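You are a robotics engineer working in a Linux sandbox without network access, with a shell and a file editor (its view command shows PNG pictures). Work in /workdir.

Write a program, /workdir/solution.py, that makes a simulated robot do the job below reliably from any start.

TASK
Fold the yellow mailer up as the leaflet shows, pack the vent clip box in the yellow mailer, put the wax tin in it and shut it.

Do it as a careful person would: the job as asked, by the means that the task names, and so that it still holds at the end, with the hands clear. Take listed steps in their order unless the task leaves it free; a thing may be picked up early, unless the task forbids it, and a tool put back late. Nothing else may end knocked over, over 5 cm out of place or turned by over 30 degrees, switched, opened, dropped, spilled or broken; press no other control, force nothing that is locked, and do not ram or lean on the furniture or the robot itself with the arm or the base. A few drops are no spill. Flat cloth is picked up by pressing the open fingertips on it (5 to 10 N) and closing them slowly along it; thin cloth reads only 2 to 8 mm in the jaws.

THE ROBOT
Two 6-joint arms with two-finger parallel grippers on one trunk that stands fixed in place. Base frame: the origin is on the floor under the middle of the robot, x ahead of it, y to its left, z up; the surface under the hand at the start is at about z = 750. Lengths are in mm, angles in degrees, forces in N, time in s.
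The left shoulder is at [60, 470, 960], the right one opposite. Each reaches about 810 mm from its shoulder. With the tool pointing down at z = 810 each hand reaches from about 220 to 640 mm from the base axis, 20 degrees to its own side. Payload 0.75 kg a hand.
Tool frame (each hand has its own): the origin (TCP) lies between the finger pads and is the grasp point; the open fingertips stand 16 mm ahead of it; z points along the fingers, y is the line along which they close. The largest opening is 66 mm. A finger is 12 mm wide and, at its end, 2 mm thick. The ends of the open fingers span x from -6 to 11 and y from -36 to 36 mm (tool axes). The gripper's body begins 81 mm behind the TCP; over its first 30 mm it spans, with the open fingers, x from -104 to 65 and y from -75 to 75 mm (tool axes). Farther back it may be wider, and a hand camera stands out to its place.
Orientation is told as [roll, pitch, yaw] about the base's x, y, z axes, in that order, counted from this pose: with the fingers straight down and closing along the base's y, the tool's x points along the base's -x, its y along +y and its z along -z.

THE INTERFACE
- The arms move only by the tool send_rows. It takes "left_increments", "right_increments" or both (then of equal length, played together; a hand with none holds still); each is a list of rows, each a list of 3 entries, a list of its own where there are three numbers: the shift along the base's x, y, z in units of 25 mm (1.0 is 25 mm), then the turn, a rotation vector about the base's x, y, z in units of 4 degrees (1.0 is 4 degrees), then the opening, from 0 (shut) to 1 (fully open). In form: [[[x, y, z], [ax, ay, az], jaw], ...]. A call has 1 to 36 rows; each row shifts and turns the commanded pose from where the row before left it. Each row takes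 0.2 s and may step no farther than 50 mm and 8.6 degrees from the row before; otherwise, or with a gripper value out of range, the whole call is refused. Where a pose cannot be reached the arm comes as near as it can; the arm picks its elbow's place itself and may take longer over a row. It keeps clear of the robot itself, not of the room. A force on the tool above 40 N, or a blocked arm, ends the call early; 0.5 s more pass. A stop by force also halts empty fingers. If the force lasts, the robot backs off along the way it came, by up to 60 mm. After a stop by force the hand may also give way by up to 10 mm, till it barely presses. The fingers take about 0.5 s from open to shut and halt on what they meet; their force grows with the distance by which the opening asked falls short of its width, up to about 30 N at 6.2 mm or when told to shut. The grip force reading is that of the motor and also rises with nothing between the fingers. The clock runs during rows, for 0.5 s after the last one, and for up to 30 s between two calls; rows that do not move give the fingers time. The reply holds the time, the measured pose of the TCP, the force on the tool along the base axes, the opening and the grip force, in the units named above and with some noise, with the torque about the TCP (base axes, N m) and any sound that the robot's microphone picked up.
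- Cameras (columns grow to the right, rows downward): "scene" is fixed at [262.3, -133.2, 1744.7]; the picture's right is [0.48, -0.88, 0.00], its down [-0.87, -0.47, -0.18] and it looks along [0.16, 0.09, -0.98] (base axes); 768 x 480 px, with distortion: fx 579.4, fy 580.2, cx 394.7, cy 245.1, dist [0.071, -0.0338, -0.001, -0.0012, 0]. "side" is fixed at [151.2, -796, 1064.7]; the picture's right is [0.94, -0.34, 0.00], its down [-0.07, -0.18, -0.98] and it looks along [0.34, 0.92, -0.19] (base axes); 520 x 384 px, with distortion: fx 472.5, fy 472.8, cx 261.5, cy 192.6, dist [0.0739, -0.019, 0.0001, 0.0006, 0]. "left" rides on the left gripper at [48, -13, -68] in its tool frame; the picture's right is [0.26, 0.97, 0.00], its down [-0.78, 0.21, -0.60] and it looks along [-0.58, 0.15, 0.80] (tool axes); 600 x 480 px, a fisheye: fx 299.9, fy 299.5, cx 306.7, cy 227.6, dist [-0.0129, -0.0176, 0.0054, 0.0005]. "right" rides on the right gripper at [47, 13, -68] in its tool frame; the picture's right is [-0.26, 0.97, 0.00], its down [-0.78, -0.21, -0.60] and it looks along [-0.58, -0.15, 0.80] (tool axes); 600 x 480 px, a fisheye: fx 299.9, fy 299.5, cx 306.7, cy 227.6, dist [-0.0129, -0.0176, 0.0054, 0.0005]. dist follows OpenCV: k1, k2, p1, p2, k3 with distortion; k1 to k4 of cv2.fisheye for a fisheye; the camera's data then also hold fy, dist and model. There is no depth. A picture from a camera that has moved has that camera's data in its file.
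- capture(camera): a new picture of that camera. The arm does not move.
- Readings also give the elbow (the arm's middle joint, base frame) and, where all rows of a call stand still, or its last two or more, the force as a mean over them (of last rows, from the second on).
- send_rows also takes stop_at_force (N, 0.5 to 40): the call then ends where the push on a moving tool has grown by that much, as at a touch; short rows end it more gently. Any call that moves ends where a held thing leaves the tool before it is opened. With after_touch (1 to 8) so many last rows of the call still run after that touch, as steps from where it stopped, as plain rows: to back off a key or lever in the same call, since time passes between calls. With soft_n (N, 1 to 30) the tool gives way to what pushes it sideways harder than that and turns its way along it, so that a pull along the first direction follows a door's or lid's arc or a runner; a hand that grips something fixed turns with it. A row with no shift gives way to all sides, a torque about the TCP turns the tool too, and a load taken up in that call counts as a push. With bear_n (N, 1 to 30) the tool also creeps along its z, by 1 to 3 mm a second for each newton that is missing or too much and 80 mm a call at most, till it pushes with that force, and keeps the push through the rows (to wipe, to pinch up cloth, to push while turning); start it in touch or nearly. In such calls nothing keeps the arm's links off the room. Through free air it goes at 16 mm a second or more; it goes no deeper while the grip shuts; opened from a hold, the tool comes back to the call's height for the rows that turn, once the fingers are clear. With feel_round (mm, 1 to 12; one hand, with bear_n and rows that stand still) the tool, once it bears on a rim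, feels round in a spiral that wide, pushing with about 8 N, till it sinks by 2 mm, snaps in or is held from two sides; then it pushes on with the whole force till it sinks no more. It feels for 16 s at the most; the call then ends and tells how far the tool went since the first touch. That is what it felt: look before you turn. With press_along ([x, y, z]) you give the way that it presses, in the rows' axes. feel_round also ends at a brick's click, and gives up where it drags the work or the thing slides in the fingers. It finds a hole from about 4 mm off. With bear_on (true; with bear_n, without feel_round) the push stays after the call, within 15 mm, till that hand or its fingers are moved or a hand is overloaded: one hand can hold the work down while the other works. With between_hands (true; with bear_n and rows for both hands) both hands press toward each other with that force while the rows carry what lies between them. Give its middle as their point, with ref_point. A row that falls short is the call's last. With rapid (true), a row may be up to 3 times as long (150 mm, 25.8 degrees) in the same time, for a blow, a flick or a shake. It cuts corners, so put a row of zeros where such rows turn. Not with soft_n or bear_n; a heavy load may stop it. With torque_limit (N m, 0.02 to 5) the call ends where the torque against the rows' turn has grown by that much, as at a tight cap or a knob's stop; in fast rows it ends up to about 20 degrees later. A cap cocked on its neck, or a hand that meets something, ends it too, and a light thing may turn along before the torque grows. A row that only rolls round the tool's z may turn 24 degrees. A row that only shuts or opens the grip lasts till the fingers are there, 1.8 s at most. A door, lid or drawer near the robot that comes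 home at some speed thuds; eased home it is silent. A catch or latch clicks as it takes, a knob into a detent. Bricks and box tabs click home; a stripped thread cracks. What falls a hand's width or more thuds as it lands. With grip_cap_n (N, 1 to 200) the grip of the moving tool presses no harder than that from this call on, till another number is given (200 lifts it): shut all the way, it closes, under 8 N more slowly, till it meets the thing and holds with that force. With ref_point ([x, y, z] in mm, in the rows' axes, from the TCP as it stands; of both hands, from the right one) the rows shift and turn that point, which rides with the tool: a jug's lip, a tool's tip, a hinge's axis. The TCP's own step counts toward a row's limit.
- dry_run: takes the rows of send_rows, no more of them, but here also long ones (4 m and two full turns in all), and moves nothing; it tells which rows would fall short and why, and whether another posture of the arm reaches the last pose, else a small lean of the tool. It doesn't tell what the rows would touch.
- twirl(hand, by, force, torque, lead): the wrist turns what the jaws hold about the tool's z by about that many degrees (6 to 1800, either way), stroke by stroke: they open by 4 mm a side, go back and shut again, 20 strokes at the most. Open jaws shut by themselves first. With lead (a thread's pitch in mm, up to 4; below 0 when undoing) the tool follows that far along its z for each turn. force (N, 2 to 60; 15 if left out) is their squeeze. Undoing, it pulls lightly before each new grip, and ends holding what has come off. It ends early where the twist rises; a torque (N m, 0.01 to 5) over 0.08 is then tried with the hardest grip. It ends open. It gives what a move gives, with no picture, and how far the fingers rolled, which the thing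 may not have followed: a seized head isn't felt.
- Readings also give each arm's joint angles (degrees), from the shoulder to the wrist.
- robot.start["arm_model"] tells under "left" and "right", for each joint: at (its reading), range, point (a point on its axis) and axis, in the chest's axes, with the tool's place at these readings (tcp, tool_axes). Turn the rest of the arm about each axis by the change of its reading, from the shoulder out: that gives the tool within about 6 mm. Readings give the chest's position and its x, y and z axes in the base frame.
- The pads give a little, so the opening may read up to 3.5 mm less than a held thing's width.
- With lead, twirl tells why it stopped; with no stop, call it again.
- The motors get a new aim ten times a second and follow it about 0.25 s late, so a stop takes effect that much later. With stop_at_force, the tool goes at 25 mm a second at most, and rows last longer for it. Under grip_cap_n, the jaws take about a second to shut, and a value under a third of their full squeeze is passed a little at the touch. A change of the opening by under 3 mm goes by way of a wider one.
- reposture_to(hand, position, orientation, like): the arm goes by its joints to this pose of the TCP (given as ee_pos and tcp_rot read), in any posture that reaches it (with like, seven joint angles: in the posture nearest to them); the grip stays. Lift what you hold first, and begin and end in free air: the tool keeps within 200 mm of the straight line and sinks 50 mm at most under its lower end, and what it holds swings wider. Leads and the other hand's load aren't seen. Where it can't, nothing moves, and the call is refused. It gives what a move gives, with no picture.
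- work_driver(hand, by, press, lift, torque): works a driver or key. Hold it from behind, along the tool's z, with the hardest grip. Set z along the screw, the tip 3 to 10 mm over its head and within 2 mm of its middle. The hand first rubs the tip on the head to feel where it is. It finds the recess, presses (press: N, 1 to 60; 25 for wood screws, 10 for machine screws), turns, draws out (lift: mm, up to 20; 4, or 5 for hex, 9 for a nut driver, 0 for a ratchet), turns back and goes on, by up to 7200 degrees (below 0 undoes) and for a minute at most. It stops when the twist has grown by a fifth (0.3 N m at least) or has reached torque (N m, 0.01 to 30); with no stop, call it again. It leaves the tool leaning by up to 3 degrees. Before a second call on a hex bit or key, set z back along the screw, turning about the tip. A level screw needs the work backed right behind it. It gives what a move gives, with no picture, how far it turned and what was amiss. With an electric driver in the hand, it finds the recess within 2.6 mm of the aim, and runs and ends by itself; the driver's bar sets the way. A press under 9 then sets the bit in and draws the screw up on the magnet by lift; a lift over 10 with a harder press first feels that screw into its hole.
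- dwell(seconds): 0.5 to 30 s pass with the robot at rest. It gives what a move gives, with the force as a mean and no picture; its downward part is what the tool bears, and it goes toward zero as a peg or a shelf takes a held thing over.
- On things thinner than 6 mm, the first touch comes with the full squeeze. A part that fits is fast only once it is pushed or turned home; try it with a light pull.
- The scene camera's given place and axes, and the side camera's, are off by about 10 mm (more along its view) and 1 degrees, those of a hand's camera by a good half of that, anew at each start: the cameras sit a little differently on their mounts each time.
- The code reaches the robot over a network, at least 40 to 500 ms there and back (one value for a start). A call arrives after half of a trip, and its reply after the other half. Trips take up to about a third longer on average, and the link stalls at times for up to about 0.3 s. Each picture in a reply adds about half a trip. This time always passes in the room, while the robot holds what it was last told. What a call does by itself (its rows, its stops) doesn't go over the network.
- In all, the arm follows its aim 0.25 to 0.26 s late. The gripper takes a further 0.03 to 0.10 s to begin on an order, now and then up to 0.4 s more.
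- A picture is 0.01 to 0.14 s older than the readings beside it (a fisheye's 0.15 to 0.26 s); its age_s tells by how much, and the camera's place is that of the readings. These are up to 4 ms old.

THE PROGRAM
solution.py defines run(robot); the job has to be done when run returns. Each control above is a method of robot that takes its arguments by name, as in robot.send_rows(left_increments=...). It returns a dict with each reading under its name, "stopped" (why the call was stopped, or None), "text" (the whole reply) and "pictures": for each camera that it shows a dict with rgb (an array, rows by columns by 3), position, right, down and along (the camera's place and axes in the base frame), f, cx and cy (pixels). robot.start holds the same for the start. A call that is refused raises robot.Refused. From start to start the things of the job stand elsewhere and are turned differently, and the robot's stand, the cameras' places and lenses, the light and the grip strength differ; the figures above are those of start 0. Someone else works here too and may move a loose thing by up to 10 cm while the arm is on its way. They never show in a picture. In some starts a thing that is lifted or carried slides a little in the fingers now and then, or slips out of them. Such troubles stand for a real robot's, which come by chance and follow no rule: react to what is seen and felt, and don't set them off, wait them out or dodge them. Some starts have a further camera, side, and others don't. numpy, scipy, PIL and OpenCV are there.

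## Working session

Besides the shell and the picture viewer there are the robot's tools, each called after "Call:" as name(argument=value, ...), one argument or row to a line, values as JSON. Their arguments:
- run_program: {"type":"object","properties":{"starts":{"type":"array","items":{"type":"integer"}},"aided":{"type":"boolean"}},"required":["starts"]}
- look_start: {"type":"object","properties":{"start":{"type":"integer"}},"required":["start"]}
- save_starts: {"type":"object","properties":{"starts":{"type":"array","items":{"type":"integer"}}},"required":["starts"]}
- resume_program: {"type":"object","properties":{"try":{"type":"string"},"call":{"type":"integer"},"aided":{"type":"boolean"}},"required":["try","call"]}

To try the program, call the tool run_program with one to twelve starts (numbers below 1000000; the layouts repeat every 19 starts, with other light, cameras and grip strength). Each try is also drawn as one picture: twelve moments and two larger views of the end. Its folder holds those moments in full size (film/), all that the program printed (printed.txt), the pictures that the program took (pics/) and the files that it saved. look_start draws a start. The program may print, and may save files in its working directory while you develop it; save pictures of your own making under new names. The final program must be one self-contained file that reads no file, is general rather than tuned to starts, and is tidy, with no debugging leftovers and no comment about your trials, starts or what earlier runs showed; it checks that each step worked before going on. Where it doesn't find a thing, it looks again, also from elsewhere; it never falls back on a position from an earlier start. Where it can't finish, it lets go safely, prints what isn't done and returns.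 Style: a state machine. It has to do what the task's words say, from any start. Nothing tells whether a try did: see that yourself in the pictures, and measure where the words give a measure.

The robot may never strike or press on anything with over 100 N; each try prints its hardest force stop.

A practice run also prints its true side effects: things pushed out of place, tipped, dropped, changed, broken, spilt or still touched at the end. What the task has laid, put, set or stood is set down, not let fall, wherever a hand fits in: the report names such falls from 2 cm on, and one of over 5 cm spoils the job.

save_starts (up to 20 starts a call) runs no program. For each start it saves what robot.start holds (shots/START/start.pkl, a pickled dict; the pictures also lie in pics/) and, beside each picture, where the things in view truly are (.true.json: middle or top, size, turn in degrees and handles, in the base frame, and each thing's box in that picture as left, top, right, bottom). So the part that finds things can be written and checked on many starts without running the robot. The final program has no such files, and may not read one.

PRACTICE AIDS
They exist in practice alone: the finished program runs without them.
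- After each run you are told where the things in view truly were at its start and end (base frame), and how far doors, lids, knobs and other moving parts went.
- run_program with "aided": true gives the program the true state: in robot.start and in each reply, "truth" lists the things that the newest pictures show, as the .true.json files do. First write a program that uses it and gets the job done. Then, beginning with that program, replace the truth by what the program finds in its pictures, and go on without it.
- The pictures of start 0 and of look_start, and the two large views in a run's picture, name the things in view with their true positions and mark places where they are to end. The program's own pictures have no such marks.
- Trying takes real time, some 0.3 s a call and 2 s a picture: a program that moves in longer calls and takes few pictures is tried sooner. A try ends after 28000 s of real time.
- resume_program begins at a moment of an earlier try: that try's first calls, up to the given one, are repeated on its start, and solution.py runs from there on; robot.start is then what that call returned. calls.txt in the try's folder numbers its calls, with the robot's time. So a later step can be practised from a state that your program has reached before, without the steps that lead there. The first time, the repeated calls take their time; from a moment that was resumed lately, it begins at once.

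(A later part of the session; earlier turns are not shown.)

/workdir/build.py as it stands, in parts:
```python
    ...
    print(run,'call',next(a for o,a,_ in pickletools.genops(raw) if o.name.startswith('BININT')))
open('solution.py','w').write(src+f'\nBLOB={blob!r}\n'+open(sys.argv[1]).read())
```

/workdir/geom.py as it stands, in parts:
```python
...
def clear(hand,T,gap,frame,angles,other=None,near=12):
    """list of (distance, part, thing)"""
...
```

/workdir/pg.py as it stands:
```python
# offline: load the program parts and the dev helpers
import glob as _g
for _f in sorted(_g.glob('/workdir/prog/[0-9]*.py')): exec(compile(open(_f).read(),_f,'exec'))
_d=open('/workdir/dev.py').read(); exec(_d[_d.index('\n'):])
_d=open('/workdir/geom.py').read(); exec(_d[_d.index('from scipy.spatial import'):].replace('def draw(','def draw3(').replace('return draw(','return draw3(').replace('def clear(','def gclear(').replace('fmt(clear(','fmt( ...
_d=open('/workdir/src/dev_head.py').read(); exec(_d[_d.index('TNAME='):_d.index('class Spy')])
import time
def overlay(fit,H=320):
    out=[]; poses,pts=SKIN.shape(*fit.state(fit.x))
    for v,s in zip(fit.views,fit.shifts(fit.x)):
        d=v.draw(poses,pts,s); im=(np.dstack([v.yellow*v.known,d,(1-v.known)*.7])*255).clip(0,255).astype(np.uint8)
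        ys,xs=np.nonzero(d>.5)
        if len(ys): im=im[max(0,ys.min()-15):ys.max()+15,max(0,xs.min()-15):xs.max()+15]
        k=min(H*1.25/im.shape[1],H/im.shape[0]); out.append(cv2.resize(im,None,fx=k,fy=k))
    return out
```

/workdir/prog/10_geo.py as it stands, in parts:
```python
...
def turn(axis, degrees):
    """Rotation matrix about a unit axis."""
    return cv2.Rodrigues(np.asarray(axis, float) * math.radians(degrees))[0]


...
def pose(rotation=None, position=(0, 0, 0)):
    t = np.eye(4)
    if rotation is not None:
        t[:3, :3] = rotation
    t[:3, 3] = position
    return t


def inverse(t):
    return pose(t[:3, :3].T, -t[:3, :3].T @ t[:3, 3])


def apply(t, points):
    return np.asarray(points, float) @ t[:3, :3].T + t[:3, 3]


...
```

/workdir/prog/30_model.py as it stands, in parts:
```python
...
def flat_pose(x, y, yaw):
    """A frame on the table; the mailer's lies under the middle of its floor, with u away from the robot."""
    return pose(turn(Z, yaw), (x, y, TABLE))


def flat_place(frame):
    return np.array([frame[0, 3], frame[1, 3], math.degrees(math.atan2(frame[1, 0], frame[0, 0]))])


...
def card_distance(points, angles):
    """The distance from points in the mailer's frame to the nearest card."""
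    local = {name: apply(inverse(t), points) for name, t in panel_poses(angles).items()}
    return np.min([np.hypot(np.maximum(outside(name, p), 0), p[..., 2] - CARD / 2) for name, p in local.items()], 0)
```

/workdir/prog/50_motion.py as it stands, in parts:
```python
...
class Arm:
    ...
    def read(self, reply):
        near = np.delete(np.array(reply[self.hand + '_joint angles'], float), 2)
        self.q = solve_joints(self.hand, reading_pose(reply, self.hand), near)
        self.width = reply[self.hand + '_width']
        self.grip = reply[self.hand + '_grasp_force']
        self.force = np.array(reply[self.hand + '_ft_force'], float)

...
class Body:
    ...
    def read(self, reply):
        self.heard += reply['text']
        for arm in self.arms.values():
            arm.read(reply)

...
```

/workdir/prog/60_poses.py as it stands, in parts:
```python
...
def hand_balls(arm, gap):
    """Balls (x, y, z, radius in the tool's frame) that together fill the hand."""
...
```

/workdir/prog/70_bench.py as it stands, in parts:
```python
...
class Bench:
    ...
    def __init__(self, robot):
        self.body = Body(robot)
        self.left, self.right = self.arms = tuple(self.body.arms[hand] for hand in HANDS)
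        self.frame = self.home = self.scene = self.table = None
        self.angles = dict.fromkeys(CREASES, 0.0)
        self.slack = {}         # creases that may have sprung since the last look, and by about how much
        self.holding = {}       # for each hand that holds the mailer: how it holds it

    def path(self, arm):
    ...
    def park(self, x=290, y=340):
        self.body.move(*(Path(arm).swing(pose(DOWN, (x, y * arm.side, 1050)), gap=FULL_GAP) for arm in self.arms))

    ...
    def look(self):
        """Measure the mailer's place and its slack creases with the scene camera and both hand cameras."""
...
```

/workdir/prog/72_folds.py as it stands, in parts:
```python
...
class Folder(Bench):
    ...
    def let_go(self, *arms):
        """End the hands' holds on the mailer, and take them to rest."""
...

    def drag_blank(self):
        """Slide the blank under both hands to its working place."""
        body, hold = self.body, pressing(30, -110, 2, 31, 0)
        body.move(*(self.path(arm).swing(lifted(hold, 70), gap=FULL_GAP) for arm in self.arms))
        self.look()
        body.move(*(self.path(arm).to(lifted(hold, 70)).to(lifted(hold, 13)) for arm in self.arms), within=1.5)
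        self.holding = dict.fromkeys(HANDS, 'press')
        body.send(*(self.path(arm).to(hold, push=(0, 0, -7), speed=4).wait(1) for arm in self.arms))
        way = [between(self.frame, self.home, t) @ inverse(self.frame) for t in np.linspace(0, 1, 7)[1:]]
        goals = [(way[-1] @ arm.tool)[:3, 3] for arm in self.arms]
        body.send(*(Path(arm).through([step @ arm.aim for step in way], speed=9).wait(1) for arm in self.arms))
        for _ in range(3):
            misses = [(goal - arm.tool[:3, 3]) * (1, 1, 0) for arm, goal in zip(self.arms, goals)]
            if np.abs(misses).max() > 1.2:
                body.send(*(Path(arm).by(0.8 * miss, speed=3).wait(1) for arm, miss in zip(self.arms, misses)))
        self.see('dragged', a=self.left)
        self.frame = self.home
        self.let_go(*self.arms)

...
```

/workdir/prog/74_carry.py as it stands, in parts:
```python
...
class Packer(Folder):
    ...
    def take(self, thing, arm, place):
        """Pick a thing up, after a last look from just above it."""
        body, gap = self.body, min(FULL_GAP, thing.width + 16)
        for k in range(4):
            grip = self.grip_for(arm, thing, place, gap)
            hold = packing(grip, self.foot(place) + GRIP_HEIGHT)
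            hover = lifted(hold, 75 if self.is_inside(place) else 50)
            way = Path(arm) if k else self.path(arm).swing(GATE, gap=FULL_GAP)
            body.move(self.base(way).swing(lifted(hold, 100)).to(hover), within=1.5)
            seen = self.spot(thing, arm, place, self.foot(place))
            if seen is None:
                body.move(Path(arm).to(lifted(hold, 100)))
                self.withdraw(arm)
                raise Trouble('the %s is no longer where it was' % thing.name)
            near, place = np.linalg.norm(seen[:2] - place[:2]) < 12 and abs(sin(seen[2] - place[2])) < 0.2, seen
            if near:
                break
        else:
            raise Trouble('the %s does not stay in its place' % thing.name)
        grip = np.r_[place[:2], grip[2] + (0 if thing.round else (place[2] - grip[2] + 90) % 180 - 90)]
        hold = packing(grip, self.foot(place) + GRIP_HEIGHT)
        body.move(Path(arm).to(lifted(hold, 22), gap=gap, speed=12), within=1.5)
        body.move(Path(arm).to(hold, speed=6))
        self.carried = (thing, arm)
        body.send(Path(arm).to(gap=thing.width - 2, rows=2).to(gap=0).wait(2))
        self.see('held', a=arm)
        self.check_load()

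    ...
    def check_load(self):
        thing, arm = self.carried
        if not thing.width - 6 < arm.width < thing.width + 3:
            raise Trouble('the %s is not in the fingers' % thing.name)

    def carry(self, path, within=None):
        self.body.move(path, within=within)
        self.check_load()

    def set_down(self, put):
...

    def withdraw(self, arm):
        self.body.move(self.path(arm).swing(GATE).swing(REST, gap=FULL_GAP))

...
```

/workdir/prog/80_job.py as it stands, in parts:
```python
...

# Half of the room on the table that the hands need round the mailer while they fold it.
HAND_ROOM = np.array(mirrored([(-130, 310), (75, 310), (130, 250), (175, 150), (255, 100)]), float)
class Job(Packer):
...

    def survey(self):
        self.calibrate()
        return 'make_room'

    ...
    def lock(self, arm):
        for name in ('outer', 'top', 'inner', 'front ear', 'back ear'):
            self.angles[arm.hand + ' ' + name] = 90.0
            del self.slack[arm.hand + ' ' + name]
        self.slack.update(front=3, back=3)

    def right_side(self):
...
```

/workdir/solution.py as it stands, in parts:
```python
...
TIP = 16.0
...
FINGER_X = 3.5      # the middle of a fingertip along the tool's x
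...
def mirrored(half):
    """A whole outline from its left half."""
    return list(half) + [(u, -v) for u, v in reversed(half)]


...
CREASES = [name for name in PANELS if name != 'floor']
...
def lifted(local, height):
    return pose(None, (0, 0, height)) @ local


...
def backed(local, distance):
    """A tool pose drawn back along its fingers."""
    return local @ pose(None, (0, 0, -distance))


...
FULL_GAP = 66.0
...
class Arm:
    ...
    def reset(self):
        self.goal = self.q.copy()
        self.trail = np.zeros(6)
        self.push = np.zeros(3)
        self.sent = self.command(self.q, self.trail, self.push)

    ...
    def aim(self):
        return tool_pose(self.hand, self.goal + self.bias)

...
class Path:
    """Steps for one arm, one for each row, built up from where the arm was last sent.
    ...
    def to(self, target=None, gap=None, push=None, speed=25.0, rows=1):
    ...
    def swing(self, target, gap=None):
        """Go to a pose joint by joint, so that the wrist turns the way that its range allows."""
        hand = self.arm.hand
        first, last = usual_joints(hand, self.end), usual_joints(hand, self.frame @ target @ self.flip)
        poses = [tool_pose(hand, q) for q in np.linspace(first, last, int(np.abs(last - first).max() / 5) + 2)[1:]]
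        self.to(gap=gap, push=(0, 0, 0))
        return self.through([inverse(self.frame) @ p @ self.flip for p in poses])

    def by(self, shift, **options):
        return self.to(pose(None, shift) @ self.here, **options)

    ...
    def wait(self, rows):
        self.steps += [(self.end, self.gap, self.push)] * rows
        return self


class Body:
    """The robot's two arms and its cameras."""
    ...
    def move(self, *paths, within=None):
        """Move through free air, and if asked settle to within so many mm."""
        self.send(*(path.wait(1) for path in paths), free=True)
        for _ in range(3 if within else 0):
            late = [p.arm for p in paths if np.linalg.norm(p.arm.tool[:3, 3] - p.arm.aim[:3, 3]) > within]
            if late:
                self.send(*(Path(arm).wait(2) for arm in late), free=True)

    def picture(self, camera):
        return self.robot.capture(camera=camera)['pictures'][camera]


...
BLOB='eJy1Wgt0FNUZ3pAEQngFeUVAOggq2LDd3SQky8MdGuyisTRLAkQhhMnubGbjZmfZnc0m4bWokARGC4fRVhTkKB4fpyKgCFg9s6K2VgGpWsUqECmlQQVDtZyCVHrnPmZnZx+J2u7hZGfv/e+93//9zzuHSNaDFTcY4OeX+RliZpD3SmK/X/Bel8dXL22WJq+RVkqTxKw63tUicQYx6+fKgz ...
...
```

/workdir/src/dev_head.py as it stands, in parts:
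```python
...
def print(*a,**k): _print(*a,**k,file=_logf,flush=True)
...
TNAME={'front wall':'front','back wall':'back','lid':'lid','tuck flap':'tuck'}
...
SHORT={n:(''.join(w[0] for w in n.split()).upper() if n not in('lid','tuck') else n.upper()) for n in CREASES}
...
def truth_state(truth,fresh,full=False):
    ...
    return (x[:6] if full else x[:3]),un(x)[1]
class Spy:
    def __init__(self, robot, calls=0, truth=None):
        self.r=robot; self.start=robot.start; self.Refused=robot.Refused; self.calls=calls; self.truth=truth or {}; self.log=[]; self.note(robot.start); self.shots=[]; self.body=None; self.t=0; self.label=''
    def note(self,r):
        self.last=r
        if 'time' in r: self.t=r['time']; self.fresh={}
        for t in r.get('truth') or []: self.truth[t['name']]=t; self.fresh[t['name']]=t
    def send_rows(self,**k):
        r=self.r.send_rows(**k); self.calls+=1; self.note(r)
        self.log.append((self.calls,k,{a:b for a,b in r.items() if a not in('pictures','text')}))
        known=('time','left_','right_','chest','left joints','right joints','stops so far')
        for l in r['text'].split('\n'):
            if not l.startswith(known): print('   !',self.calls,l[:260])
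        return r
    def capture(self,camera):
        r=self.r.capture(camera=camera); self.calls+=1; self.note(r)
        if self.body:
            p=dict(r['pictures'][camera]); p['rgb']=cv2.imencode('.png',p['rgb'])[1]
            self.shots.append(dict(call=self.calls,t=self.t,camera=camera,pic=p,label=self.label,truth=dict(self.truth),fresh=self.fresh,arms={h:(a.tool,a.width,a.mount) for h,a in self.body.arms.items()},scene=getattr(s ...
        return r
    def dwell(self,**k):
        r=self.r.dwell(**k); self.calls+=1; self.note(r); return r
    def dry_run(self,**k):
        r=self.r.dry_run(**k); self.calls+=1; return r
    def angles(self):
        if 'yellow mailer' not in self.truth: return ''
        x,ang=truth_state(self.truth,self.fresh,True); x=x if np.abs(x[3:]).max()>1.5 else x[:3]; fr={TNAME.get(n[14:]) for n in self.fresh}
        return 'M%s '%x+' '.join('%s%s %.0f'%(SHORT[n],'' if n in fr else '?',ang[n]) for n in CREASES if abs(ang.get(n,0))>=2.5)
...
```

```bash
cd /workdir; cat > k6.py <<'E'
exec(open('pg.py').read())
np.set_printoptions(precision=0,suppress=True)
low=pickle.load(open('low.pkl','rb'))
for n in range(19):
    T={}
    for f in glob.glob(f'shots/{n}/pics/*.true.json'):
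        t=json.load(open(f)); t=t if isinstance(t,list) else t.get('things',t)
        T.update({x['name']:x for x in t})
    m=T['yellow mailer']; H=flat_pose(350,np.clip(m['centre'][1],-25,30),0); out=[]
    for name,x in T.items():
        if name.startswith(('yellow','vent','wax')) or 'size' not in x or 'centre' not in x: continue
        B=inverse(pose(turn(Z,x['yaw']),x['centre']))@H; best=(999,)
        for l,p in low:
            if l.startswith('pack'): continue
            d=np.linalg.norm(np.maximum(np.abs(apply(B,p))-np.array(x['size'])/2,0),axis=1).min()
            if d<best[0]: best=(d,l)
        if best[0]<45: out.append('%s %s %s %.0f %s'%(name,np.array(x['centre']),np.array(x['size']),*best))
    print(n,np.array(m['centre'][:2]),m['yaw']+90,'box',np.array(T['vent clip box']['centre'][:2]),'tin',np.array(T['wax tin']['centre'][:2]),out)
E
python3 k6.py
```

```text
0 [361.   2.] 11.0 box [459. 228.] tin [ 540. -219.] []
1 [353.   0.] 21.0 box [478. 285.] tin [ 531. -134.] []
2 [349.  65.] -16.0 box [538. 235.] tin [ 555. -213.] []
3 [349.   2.] 20.0 box [565. 209.] tin [ 460. -253.] ['spoiler [315. 450. 758.] [95. 39. 16.] 38 left_side/get_under_first']
4 [378. 115.] 15.0 box [420. 338.] tin [ 339. -185.] []
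5 [381.  16.] -25.0 box [557. 190.] tin [ 381. -228.] ['pivot cap [315. 365. 756.] [34. 34. 13.] 12 left_side/get_under_first']
6 [349. -67.] -5.0 box [488. 117.] tin [ 562. -269.] []
7 [380.  99.] 1.0 box [533. 333.] tin [ 551. -179.] []
8 [ 357. -109.] -6.0 box [462. 168.] tin [ 591. -323.] []
9 [367. -27.] -19.0 box [343. 211.] tin [ 520. -273.] []
10 [380.  55.] -20.0 box [549. 220.] tin [ 579. -158.] []
11 [351. -79.] 3.0 box [490. 161.] tin [ 498. -309.] []
12 [370.  75.] 6.0 box [506. 272.] tin [ 426. -203.] ['pivot cap [315. 415. 756.] [34. 34. 13.] 17 left_side/get_under_first']
13 [400.  25.] -1.0 box [561. 213.] tin [ 479. -226.] ['pivot cap [315. 415. 756.] [34. 34. 13.] 21 left_side/get_under_first']
14 [370.  50.] 0.0 box [470. 282.] tin [ 354. -222.] ['pivot cap [315. 415. 756.] [34. 34. 13.] 17 left_side/get_under_first']
15 [367. 131.] 9.0 box [499. 334.] tin [495. -61.] []
16 [350. -22.] 14.0 box [556. 219.] tin [ 466. -286.] []
17 [368. -58.] -9.0 box [560. 216.] tin [ 577. -282.] []
18 [348. -52.] -10.0 box [485. 141.] tin [ 407. -275.] ['mailer leaflet [ 715. -171.  893.] [420. 145. 287.] 14 stand_back/bend_back']
```

```bash
cd /workdir; python3 - <<'E'
s=open('prog/80_job.py').read()
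a=s.index("# Half of the room"); b=s.index("    def survey")
s=s[:a]+'''# The room on the table that the hands need round the mailer while they fold it.
HAND_ROOM = np.array(mirrored([(-130, 260), (-45, 360), (25, 360), (90, 265), (130, 200), (175, 150), (255, 100)]), float)
STEPS = {'survey': 'finding the mailer', 'make_room': 'making room', 'place_blank': 'placing the blank',
         'lift_front': 'creasing the front wall', 'lift_back': 'creasing the back wall',
         'stand_front': 'standing the front wall up', 'stand_back': 'standing the back wall up',
         'right_ears': 'folding the right ears', 'left_ears': 'folding the left ears',
         'left_side': 'folding the left side', 'right_side': 'folding the right side',
         'pack_box': 'packing the vent clip box', 'pack_tin': 'packing the wax tin',
         'right_wing': 'folding the right wing', 'left_wing': 'folding the left wing',
         'fold_tuck': 'folding the tuck', 'shut_lid': 'shutting the lid', 'retire': 'taking the hands away'}


class Job(Packer):
    """Each state does a step, checks it and returns the next state, or itself for another try."""
    TRIES = 5

    def __init__(self, robot):
        super().__init__(robot)
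        self.state, self.tries, self.upset = 'survey', Counter(), False

    def run(self):
        while self.state != 'done':
            self.tries[self.state] += 1
            if self.tries[self.state] > self.TRIES:
                return self.give_up()
            self.enter()
            try:
                if self.upset:
                    self.recover()
                self.state = getattr(self, self.state)()
            except Trouble as trouble:
                print('While %s: %s.' % (STEPS[self.state], trouble))
                self.upset = True
        print('The mailer is folded, packed and shut.')

    def enter(self): pass

    def get_clear(self):
        """From wherever a step broke off: set down what is carried, let go and take the hands clear."""
        for arm in self.arms:
            arm.reset()
        if self.frame is None:
            return self.park()
        if self.carried:
            self.put_back()
        for arm in sorted(self.arms, key=lambda arm: arm.hand in self.holding):
            if arm.hand not in self.holding:
                self.back_off(arm)
            self.let_go(arm)

    def recover(self):
        self.get_clear()
        if self.frame is not None:
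            self.slack.update({name: 25 for name in self.slack if name not in self.locked})
            self.look()
        self.upset = False

    def give_up(self):
        try:
            self.get_clear()
        except Trouble as trouble:
            print('While letting go: %s.' % trouble)
        names = list(STEPS)
        print('Not done: %s.' % ', '.join(STEPS[name] for name in names[names.index(self.state):]))

'''+s[b:]
s=s.replace("""            del self.slack[arm.hand + ' ' + name]
        self.slack.update(front=3, back=3)""","""            del self.slack[arm.hand + ' ' + name]
        self.slack.update(front=3, back=3)
        self.locked = ('front', 'back')""")
open('prog/80_job.py','w').write(s)
s=open('prog/70_bench.py').read()
s=s.replace("""        self.holding = {}       # for each hand that holds the mailer: how it holds it
""","""        self.locked = ()        # walls that the sides hold upright
        self.holding = {}       # for each hand that holds the mailer: how it holds it
        self.carried = None     # the thing in a hand, that hand's arm, and the pose in which it took the thing
""")
open('prog/70_bench.py','w').write(s)
s=open('prog/72_folds.py').read()
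s=s.replace('''    def drag_blank(self):''','''    def back_off(self, arm):
        """Draw a hand that may be touching the card back along its fingers, and then out to its side."""
        path = self.path(arm)
        balls = hand_balls(arm, arm.width)
        if (card_distance(apply(inverse(self.frame) @ arm.tool, balls[:, :3]), self.angles) - balls[:, 3]).min() < 45:
            self.body.move(path.to(backed(path.here, 70), speed=8).by((-10, -70, 20), speed=15))

    def drag_blank(self):''')
open('prog/72_folds.py','w').write(s)
s=open('prog/74_carry.py').read()
s=s.replace("self.carried = (thing, arm)","self.carried = (thing, arm, hold)").replace("thing, arm = self.carried","thing, arm, _ = self.carried")
s=s.replace('''    def withdraw(self, arm):''','''    def put_back(self):
        """Break off carrying: a thing that is still in the fingers goes back to where it was taken."""
        thing, arm, hold = self.carried
        self.holding.pop(arm.hand, None)
        up = Path(arm).by((0, 0, max(0, hold[2, 3] + 80 - arm.aim[2, 3])), speed=10)
        if arm.width > thing.width - 6:
            self.body.move(up.swing(lifted(hold, 80)))
            self.set_down(hold)
        else:
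            self.carried = None
            self.body.move(up.to(gap=FULL_GAP))
        self.withdraw(arm)

    def withdraw(self, arm):''')
s=s.replace('''        self.body.move(path, within=within)
        self.check_load()''','''        self.body.move(path, within=within)
        self.check_load()''')
open('prog/74_carry.py','w').write(s)
E
cat > devwrap.py <<'E'


# ---------------------------------------------------------------- dev wrapper
import pickle, base64, zlib, time, sys, types, traceback
_m=types.ModuleType('sol'); sys.modules['sol']=_m
def _reg():
    for n,c in list(globals().items()):
        if isinstance(c,type) and c.__module__ in('<run_path>','__main__','sol'): c.__module__='sol'; setattr(_m,n,c)
_logf=open('log.txt','w')
_print=print
def print(*a,**k): _print(*a,**k,file=_logf,flush=True)
np.set_printoptions(precision=1, suppress=True, linewidth=200)
#TRUTH
class Spy:
    def __init__(self, robot, calls=0, truth=None):
        self.r=robot; self.start=robot.start; self.Refused=robot.Refused; self.calls=calls; self.truth=truth or {}; self.log=[]; self.fresh={}; self.t=0; self.note(robot.start); self.pics=[]
    def note(self,r):
        self.t=r.get('time',self.t)
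        if r.get('pictures'): self.fresh={t['name']:t for t in r.get('truth') or []}; self.truth.update(self.fresh)
    def send_rows(self,**k):
        r=self.r.send_rows(**k); self.calls+=1; self.note(r)
        self.log.append((self.calls,k,{a:b for a,b in r.items() if a not in('pictures','text','truth')}))
        known=('time','left_','right_','chest','left joints','right joints','stops so far')
        for l in r['text'].split('\n'):
            if not l.startswith(known): print('   !',self.calls,l[:200])
        return r
    def capture(self,camera):
        r=self.r.capture(camera=camera); self.calls+=1; self.note(r); self.pics.append((self.calls,camera,dict(self.truth),self.fresh)); return r
    def dwell(self,**k):
        r=self.r.dwell(**k); self.calls+=1; self.note(r); return r
    def state(self,n=1):
        fresh={}
        for p in self.pics[-n:]: fresh.update(p[3])
        if 'yellow mailer' not in self.truth: return None
        x,ang=truth_state(self.truth,fresh,True); return x,ang,{TNAME.get(n[14:]) for n in fresh}
def rl(v): return '['+' '.join('%.0f'%a for a in v)+']'
class Dev(Job):
    off=None; n=0
    def enter(s):
        spy=s.body.robot; s.n+=1; _reg(); s.body.robot=None; c=s.carried
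        s.carried=c and (c[0].name,)+c[1:]
        pickle.dump((spy.calls,s,spy.truth),open('state_%d.pkl'%s.n,'wb')); s.body.robot=spy; s.carried=c
        print('==',s.n,s.state,'call',spy.calls,'t%.0f'%spy.t)
        pickle.dump(REC,open('rec.pkl','wb'))
        if s.state in STOP or s.n>=LIMIT[0]: raise SystemExit
    def note(s,*w): print('  ',*w)
    def true_frame(s,x):
        if s.off is None: s.off=s.frame@inverse(flat_pose(*x[:3])); print('   off',s.frame[:2,3]-x[:2],'edge %.0f'%s.table.edge,'blank',rl(x[:3]))
        return s.off@flat_pose(*x[:3])
    def calibrate(s):
        Job.calibrate(s); st=s.body.robot.state()
        if st: s.true_frame(st[0])
    def seen(s,fit):
        spy=s.body.robot; st=spy.state(3); F,A=fit.state(fit.x)
        REC.append(dict(kind='look',call=spy.calls,state=s.state,cameras=[v.camera for v in fit.views],frame=s.frame,angles=dict(s.angles),slack=dict(s.slack),x=fit.x,truth=st and (s.true_frame(st[0]),st[1],st[2])))
        o='   look%d %.2f/%d %s'%(spy.calls,fit.share,fit.count,rl(flat_place(inverse(s.home)@F)))
        if st:
            e=flat_place(inverse(s.true_frame(st[0]))@F); o+=' e'+rl(e) if np.abs(e).max()>1.5 else ''
            o+=' TILT'+rl(st[0][3:]) if np.abs(st[0][3:]).max()>2 else ''
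        for n in CREASES:
            t=st[1].get(n,0) if st else A[n]; big=abs(A[n]-t)>3
            if s.slack.get(n,0)>6 or big or (n in('front','back') and s.slack.get(n,0)>3): o+=' %s %.0f'%(SHORT[n],A[n])+('(%.0f%s)'%(t,'' if n in st[2] else '?') if big else '')
        print(o)
    def spotted(s,thing,place,camera):
        spy=s.body.robot; t=spy.fresh.get(thing.name); o='   spot%d %s %s %s %.2f'%(spy.calls,thing.name[-3:],camera,None if place is None else rl(place),thing.score); tp=None
        if t and s.off is not None:
            tp=flat_place(s.off@flat_pose(*t['centre'][:2],t['yaw'])); o+=' true'+rl(np.r_[tp[:2],t['centre'][2],(tp[2]+90)%180-90])
        arm=s.body.arms.get(camera); REC.append(dict(kind='spot',call=spy.calls,thing=thing.name,cam=camera,camera=arm.camera if arm else s.scene,mount=arm and arm.mount,width=arm and arm.width,true=tp,place=place)); print(o)
    def see(s,label,*cams,a=None,y=0):
        spy=s.body.robot; o='   %-9s %s F%s w%.1f'%(label,rl(apply(inverse(s.frame)@a.tool,(FINGER_X,y,TIP))),rl(a.force),a.width)
        if spy.truth:
            for c in (cams if PICS else ())+('scene',): s.body.picture(c)
            x,ang,fr=spy.state(); e=flat_place(inverse(s.frame)@s.true_frame(x)); o+=' @%d'%spy.calls+(' M'+rl(e) if np.abs(e).max()>2 else '')
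            o+=' TILT'+rl(x[3:]) if np.abs(x[3:]).max()>2 else ''
            o+=''.join(' %s%s %.0f'%(SHORT[n],'' if n in fr else '?',ang.get(n,0)) for n in CREASES if abs(ang.get(n,0)-s.angles[n])>4)
        print(o)
REC=[]
def run(robot):
    _reg()
    if BLOB:
        calls,job,truth=pickle.loads(zlib.decompress(base64.b64decode(BLOB))); job.body.robot=Spy(robot,calls,truth); job.tries[job.state]-=1; job.n-=1
        if job.carried: job.carried=(BOX if job.carried[0]==BOX.name else TIN,)+job.carried[1:]
    else: job=Dev(Spy(robot))
    LIMIT[0]+=job.n
    send=Body.send
    def logged(self,*paths,free=False):
        n=max(len(p.steps) for p in paths)
        if job.frame is not None:
            rec=dict(kind='path',call=self.robot.calls+1,label=job.state,free=free,frame=job.frame,angles=dict(job.angles),q={h:a.q for h,a in self.arms.items()},steps={h:[(a.aim,a.gap)]*n for h,a in self.arms.items()},moving=[p.arm.hand for p in paths])
            for p in paths: p.wait(n-len(p.steps)); rec['steps'][p.arm.hand]=[x[:2] for x in p.steps]
            REC.append(rec)
        send(self,*paths,free=free)
    Body.send=logged
    try: job.run()
    except SystemExit: pass
    except Exception: print(traceback.format_exc())
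    print('end t%.0f'%job.body.robot.t); pickle.dump(REC,open('rec.pkl','wb')); pickle.dump(job.body.robot.log,open('moves.pkl','wb'))
E
cat > b2.py <<'E'
# b2.py [-r run n] [-s state,state] [-n max states] [-p] [-x extra.py]
import sys,base64,zlib,glob,argparse,pickletools
p=argparse.ArgumentParser(); p.add_argument('-r',nargs=2); p.add_argument('-s',default=''); p.add_argument('-n',type=int,default=45); p.add_argument('-p',action='store_true'); p.add_argument('-x'); a=p.parse_args()
src=''.join(open(f).read() for f in sorted(glob.glob('prog/[0-9]*.py')))
h=open('src/dev_head.py').read(); w=open('devwrap.py').read().replace('#TRUTH',h[h.index('TNAME='):h.index('class Spy')])
blob=None
if a.r:
    run=sorted(glob.glob(f'runs/{a.r[0]}*'))[0]; raw=open(f'{run}/state_{a.r[1]}.pkl','rb').read(); blob=base64.b64encode(zlib.compress(raw)).decode()
    print(run,'call',next(x for o,x,_ in pickletools.genops(raw) if o.name.startswith('BININT')))
open('solution.py','w').write(src+w+f'\nBLOB={blob!r}\nSTOP={a.s.split(",")!r}\nLIMIT=[{a.n+1}]\nPICS={a.p}\n'+(open(a.x).read() if a.x else ''))
E
cat > lg.sh <<'E'
#!/bin/bash
# lg.sh n | lg.sh run run..: logs
if [ ${#1} -lt 3 ]; then L=$(ls -d /workdir/runs/* | tail -${1:-1}); else L=$(for r in $@; do ls -d /workdir/runs/$r*; done); fi
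for r in $L; do echo "## $r"; cut -c1-240 $r/log.txt; done
E
chmod +x lg.sh; python3 b2.py -n 24; python3 -c "import ast;ast.parse(open('solution.py').read())"
```

```text
(no output)
```

Call:
run_program(
  starts=[14,0],
  aided=true,
)

```text
start 14: the program ran to its end; ended at 1168 s after 486 calls; force stops 0; side effects: none; picture: runs/050_start14/film.png
truly, at the start (base frame, mm): yellow mailer middle [370.0, 50.0, 751.0], turned -90.0 degrees; vent clip box middle [470.0, 282.0, 758.0], turned 16.0 degrees; yellow mailer inside top [374.0, 50.0, 753.0], turned -90.0 degrees; wax tin middle [354.0, -222.0, 758.0], turned -72.0 degrees; yellow mailer left inner wall middle [370.0, 238.0, 751.0], turned to -0.0 degrees (shut 90.0, open 0.0); yellow mailer left wall top middle [370.0, 206.0, 751.0], turned to -0.0 degrees (shut 90.0, open 0.0); yellow mailer left outer wall middle [370.0, 173.0, 751.0], turned to -0.0 degrees (shut 90.0, open 0.0); yellow mailer left front ear middle [296.0, 160.0, 751.0], turned to -0.0 degrees (shut 90.0, open 0.0); yellow mailer left back ear middle [445.0, 160.0, 751.0], turned to 0.0 degrees (shut 90.0, open 0.0); yellow mailer right front ear middle [296.0, -60.0, 751.0], turned to -0.0 degrees (shut 90.0, open 0.0); yellow mailer right outer wall middle [370.0, -73.0, 751.0], turned to -0.0 degrees (shut 90.0, open 0.0); yellow mailer right wall top middle [370.0, -106.0, 751.0], turned to -0.0 degrees (shut 90.0, open 0.0); pivot cap middle [315.0, 415.0, 756.0], turned -90.0 degrees; yellow mailer right inner wall middle [370.0, -138.0, 751.0], turned to -0.0 degrees (shut 90.0, open 0.0); yellow mailer front wall middle [294.0, 50.0, 751.0], turned to 0.0 degrees (shut 90.0, open 0.0);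 yellow mailer left lid wing middle [520.0, 153.0, 751.0], turned to 0.0 degrees (shut 90.0, open 0.0)
truly, at the end (base frame, mm): yellow mailer middle [318.0, -9.0, 751.0], turned -83.0 degrees; vent clip box middle [320.0, 41.0, 761.0], turned 1.0 degrees; yellow mailer inside top [322.0, -8.0, 753.0], turned -83.0 degrees; wax tin middle [340.0, -27.0, 761.0], turned -77.0 degrees; yellow mailer right inner wall middle [331.0, -120.0, 814.0], turned to 61.7 degrees (shut 90.0, open 0.0); yellow mailer right wall top middle [334.0, -144.0, 796.0], turned to 43.5 degrees (shut 90.0, open 0.0); yellow mailer right lid wing middle [371.0, -87.0, 857.0], turned to 83.4 degrees (shut 90.0, open 0.0); yellow mailer right outer wall middle [331.0, -123.0, 772.0], turned to 43.5 degrees (shut 90.0, open 0.0); yellow mailer right front ear middle [300.0, -102.0, 781.0], turned to 87.5 degrees (shut 90.0, open 0.0); yellow mailer right back ear middle [361.0, -97.0, 783.0], turned to 82.4 degrees (shut 90.0, open 0.0); yellow mailer left lid wing middle [381.0, 100.0, 852.0], turned to -29.5 degrees (shut 90.0, open 0.0); yellow mailer left wall top middle [307.0, 81.0, 811.0], turned to 79.1 degrees (shut 90.0, open 0.0); yellow mailer tuck flap middle [393.0, 0.0, 924.0], turned to 0.6 degrees (shut 90.0, open 0.0); yellow mailer lid middle [382.0, -1.0, 854.0], turned to 1.6 degrees (shut 90.0, open 0.0); yellow mailer left back ear middle [339.0, 85.0, 783.0], turned to 89.5 degrees (shut 90.0, open 0.0); yellow mailer left outer wall middle [307.0, 84.0, 781.0], turned to 89.5 degrees (shut 90.0, open 0.0)
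truly, parts that move: yellow mailer left inner wall turns from 90 (shut) to 0 (open) degrees: -0 at the start, -0 to 106.7 on the way, 100.1 at the end; yellow mailer left wall top turns from 90 (shut) to 0 (open) degrees: -0 at the start, -1.3 to 99.3 on the way, 79.1 at the end; yellow mailer left outer wall turns from 90 (shut) to 0 (open) degrees: -0 at the start, -0.1 to 90.4 on the way, 89.5 at the end; yellow mailer left front ear turns from 90 (shut) to 0 (open) degrees: -0 at the start, -10.6 to 149.7 on the way, 89.3 at the end; yellow mailer left back ear turns from 90 (shut) to 0 (open) degrees: 0 at the start, -2.7 to 145.9 on the way, 89.5 at the end; yellow mailer right front ear turns from 90 (shut) to 0 (open) degrees: -0 at the start, -10.6 to 148.5 on the way, 87.5 at the end; yellow mailer right outer wall turns from 90 (shut) to 0 (open) degrees: -0 at the start, -0 to 90.5 on the way, 43.5 at the end; yellow mailer right wall top turns from 90 (shut) to 0 (open) degrees: -0 at the start, -1.1 to 80.1 on the way, 43.5 at the end

start 0: the program ran to its end; ended at 826 s after 359 calls; force stops 0; side effects: none; picture: runs/050_start0/film.png
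truly, at the start (base frame, mm): yellow mailer middle [361.0, 2.0, 751.0], turned -79.0 degrees; vent clip box middle [459.0, 228.0, 758.0], turned -75.0 degrees; yellow mailer inside top [365.0, 2.0, 753.0], turned -79.0 degrees; wax tin middle [540.0, -219.0, 758.0], turned 13.0 degrees; yellow mailer left front ear middle [267.0, 96.0, 751.0], turned to -0.0 degrees (shut 90.0, open 0.0); yellow mailer right front ear middle [308.0, -120.0, 751.0], turned to -0.0 degrees (shut 90.0, open 0.0); yellow mailer left outer wall middle [338.0, 122.0, 751.0], turned to -0.0 degrees (shut 90.0, open 0.0); yellow mailer left wall top middle [332.0, 155.0, 751.0], turned to -0.0 degrees (shut 90.0, open 0.0); yellow mailer front wall middle [287.0, -13.0, 751.0], turned to 0.0 degrees (shut 90.0, open 0.0); yellow mailer left inner wall middle [326.0, 186.0, 751.0], turned to -0.0 degrees (shut 90.0, open 0.0); yellow mailer right outer wall middle [384.0, -119.0, 751.0], turned to -0.0 degrees (shut 90.0, open 0.0); yellow mailer right wall top middle [390.0, -151.0, 751.0], turned to -0.0 degrees (shut 90.0, open 0.0); yellow mailer left back ear middle [413.0, 124.0, 751.0], turned to 0.0 degrees (shut 90.0, open 0.0); yellow mailer right inner wall middle [396.0, -183.0, 751.0], turned to -0.0 degrees (shut 90.0, open 0.0); yellow mailer back wall middle [436.0, 16.0, 751.0], turned to -0.0 degrees (shut 90.0, open 0.0); yellow mailer right back ear middle [455.0, -93.0, 751.0], turned to 0.0 degrees (shut 90.0, open 0.0)
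truly, at the end (base frame, mm): yellow mailer middle [337.0, -25.0, 751.0], turned -90.0 degrees; vent clip box middle [343.0, 12.0, 761.0], turned -1.0 degrees; yellow mailer inside top [341.0, -25.0, 753.0], turned -90.0 degrees; wax tin middle [343.0, -53.0, 761.0], turned 3.0 degrees; pivot cap middle [315.0, 365.0, 756.0], turned -90.0 degrees; spoiler middle [315.0, 450.0, 758.0], turned -90.0 degrees; yellow mailer right wall top middle [337.0, -115.0, 811.0], turned to 81.6 degrees (shut 90.0, open 0.0); pivot cap middle [380.0, 465.0, 756.0], turned -90.0 degrees; green cloth middle [308.0, -516.0, 769.0]; yellow mailer right outer wall middle [337.0, -119.0, 781.0], turned to 89.6 degrees (shut 90.0, open 0.0); yellow mailer right front ear middle [309.0, -115.0, 781.0], turned to 89.4 degrees (shut 90.0, open 0.0); yellow mailer right inner wall middle [337.0, -112.0, 783.0], turned to 97.6 degrees (shut 90.0, open 0.0); yellow mailer right lid wing middle [339.0, -106.0, 787.0], turned to 93.0 degrees (shut 90.0, open 0.0); yellow mailer right back ear middle [363.0, -116.0, 779.0], turned to 89.4 degrees (shut 90.0, open 0.0); orange cloth middle [497.0, 390.0, 757.0]; yellow mailer left wall top middle [338.0, 65.0, 811.0], turned to 83.6 degrees (shut 90.0, open 0.0)
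truly, parts that move: yellow mailer left front ear turns from 90 (shut) to 0 (open) degrees: -0 at the start, -6 to 149.4 on the way, 89.4 at the end; yellow mailer right front ear turns from 90 (shut) to 0 (open) degrees: -0 at the start, -6 to 148.2 on the way, 89.4 at the end; yellow mailer left outer wall turns from 90 (shut) to 0 (open) degrees: -0 at the start, -0.1 to 90.4 on the way, 89.6 at the end; yellow mailer left wall top turns from 90 (shut) to 0 (open) degrees: -0 at the start, -1.4 to 96 on the way, 83.6 at the end; yellow mailer front wall turns from 90 (shut) to 0 (open) degrees: 0 at the start, 0 to 139.1 on the way, 86.5 at the end; yellow mailer left inner wall turns from 90 (shut) to 0 (open) degrees: -0 at the start, -0 to 101.3 on the way, 95.6 at the end; yellow mailer right outer wall turns from 90 (shut) to 0 (open) degrees: -0 at the start, -0.1 to 90.4 on the way, 89.6 at the end; yellow mailer right wall top turns from 90 (shut) to 0 (open) degrees: -0 at the start, -1.2 to 94.7 on the way, 81.6 at the end
```

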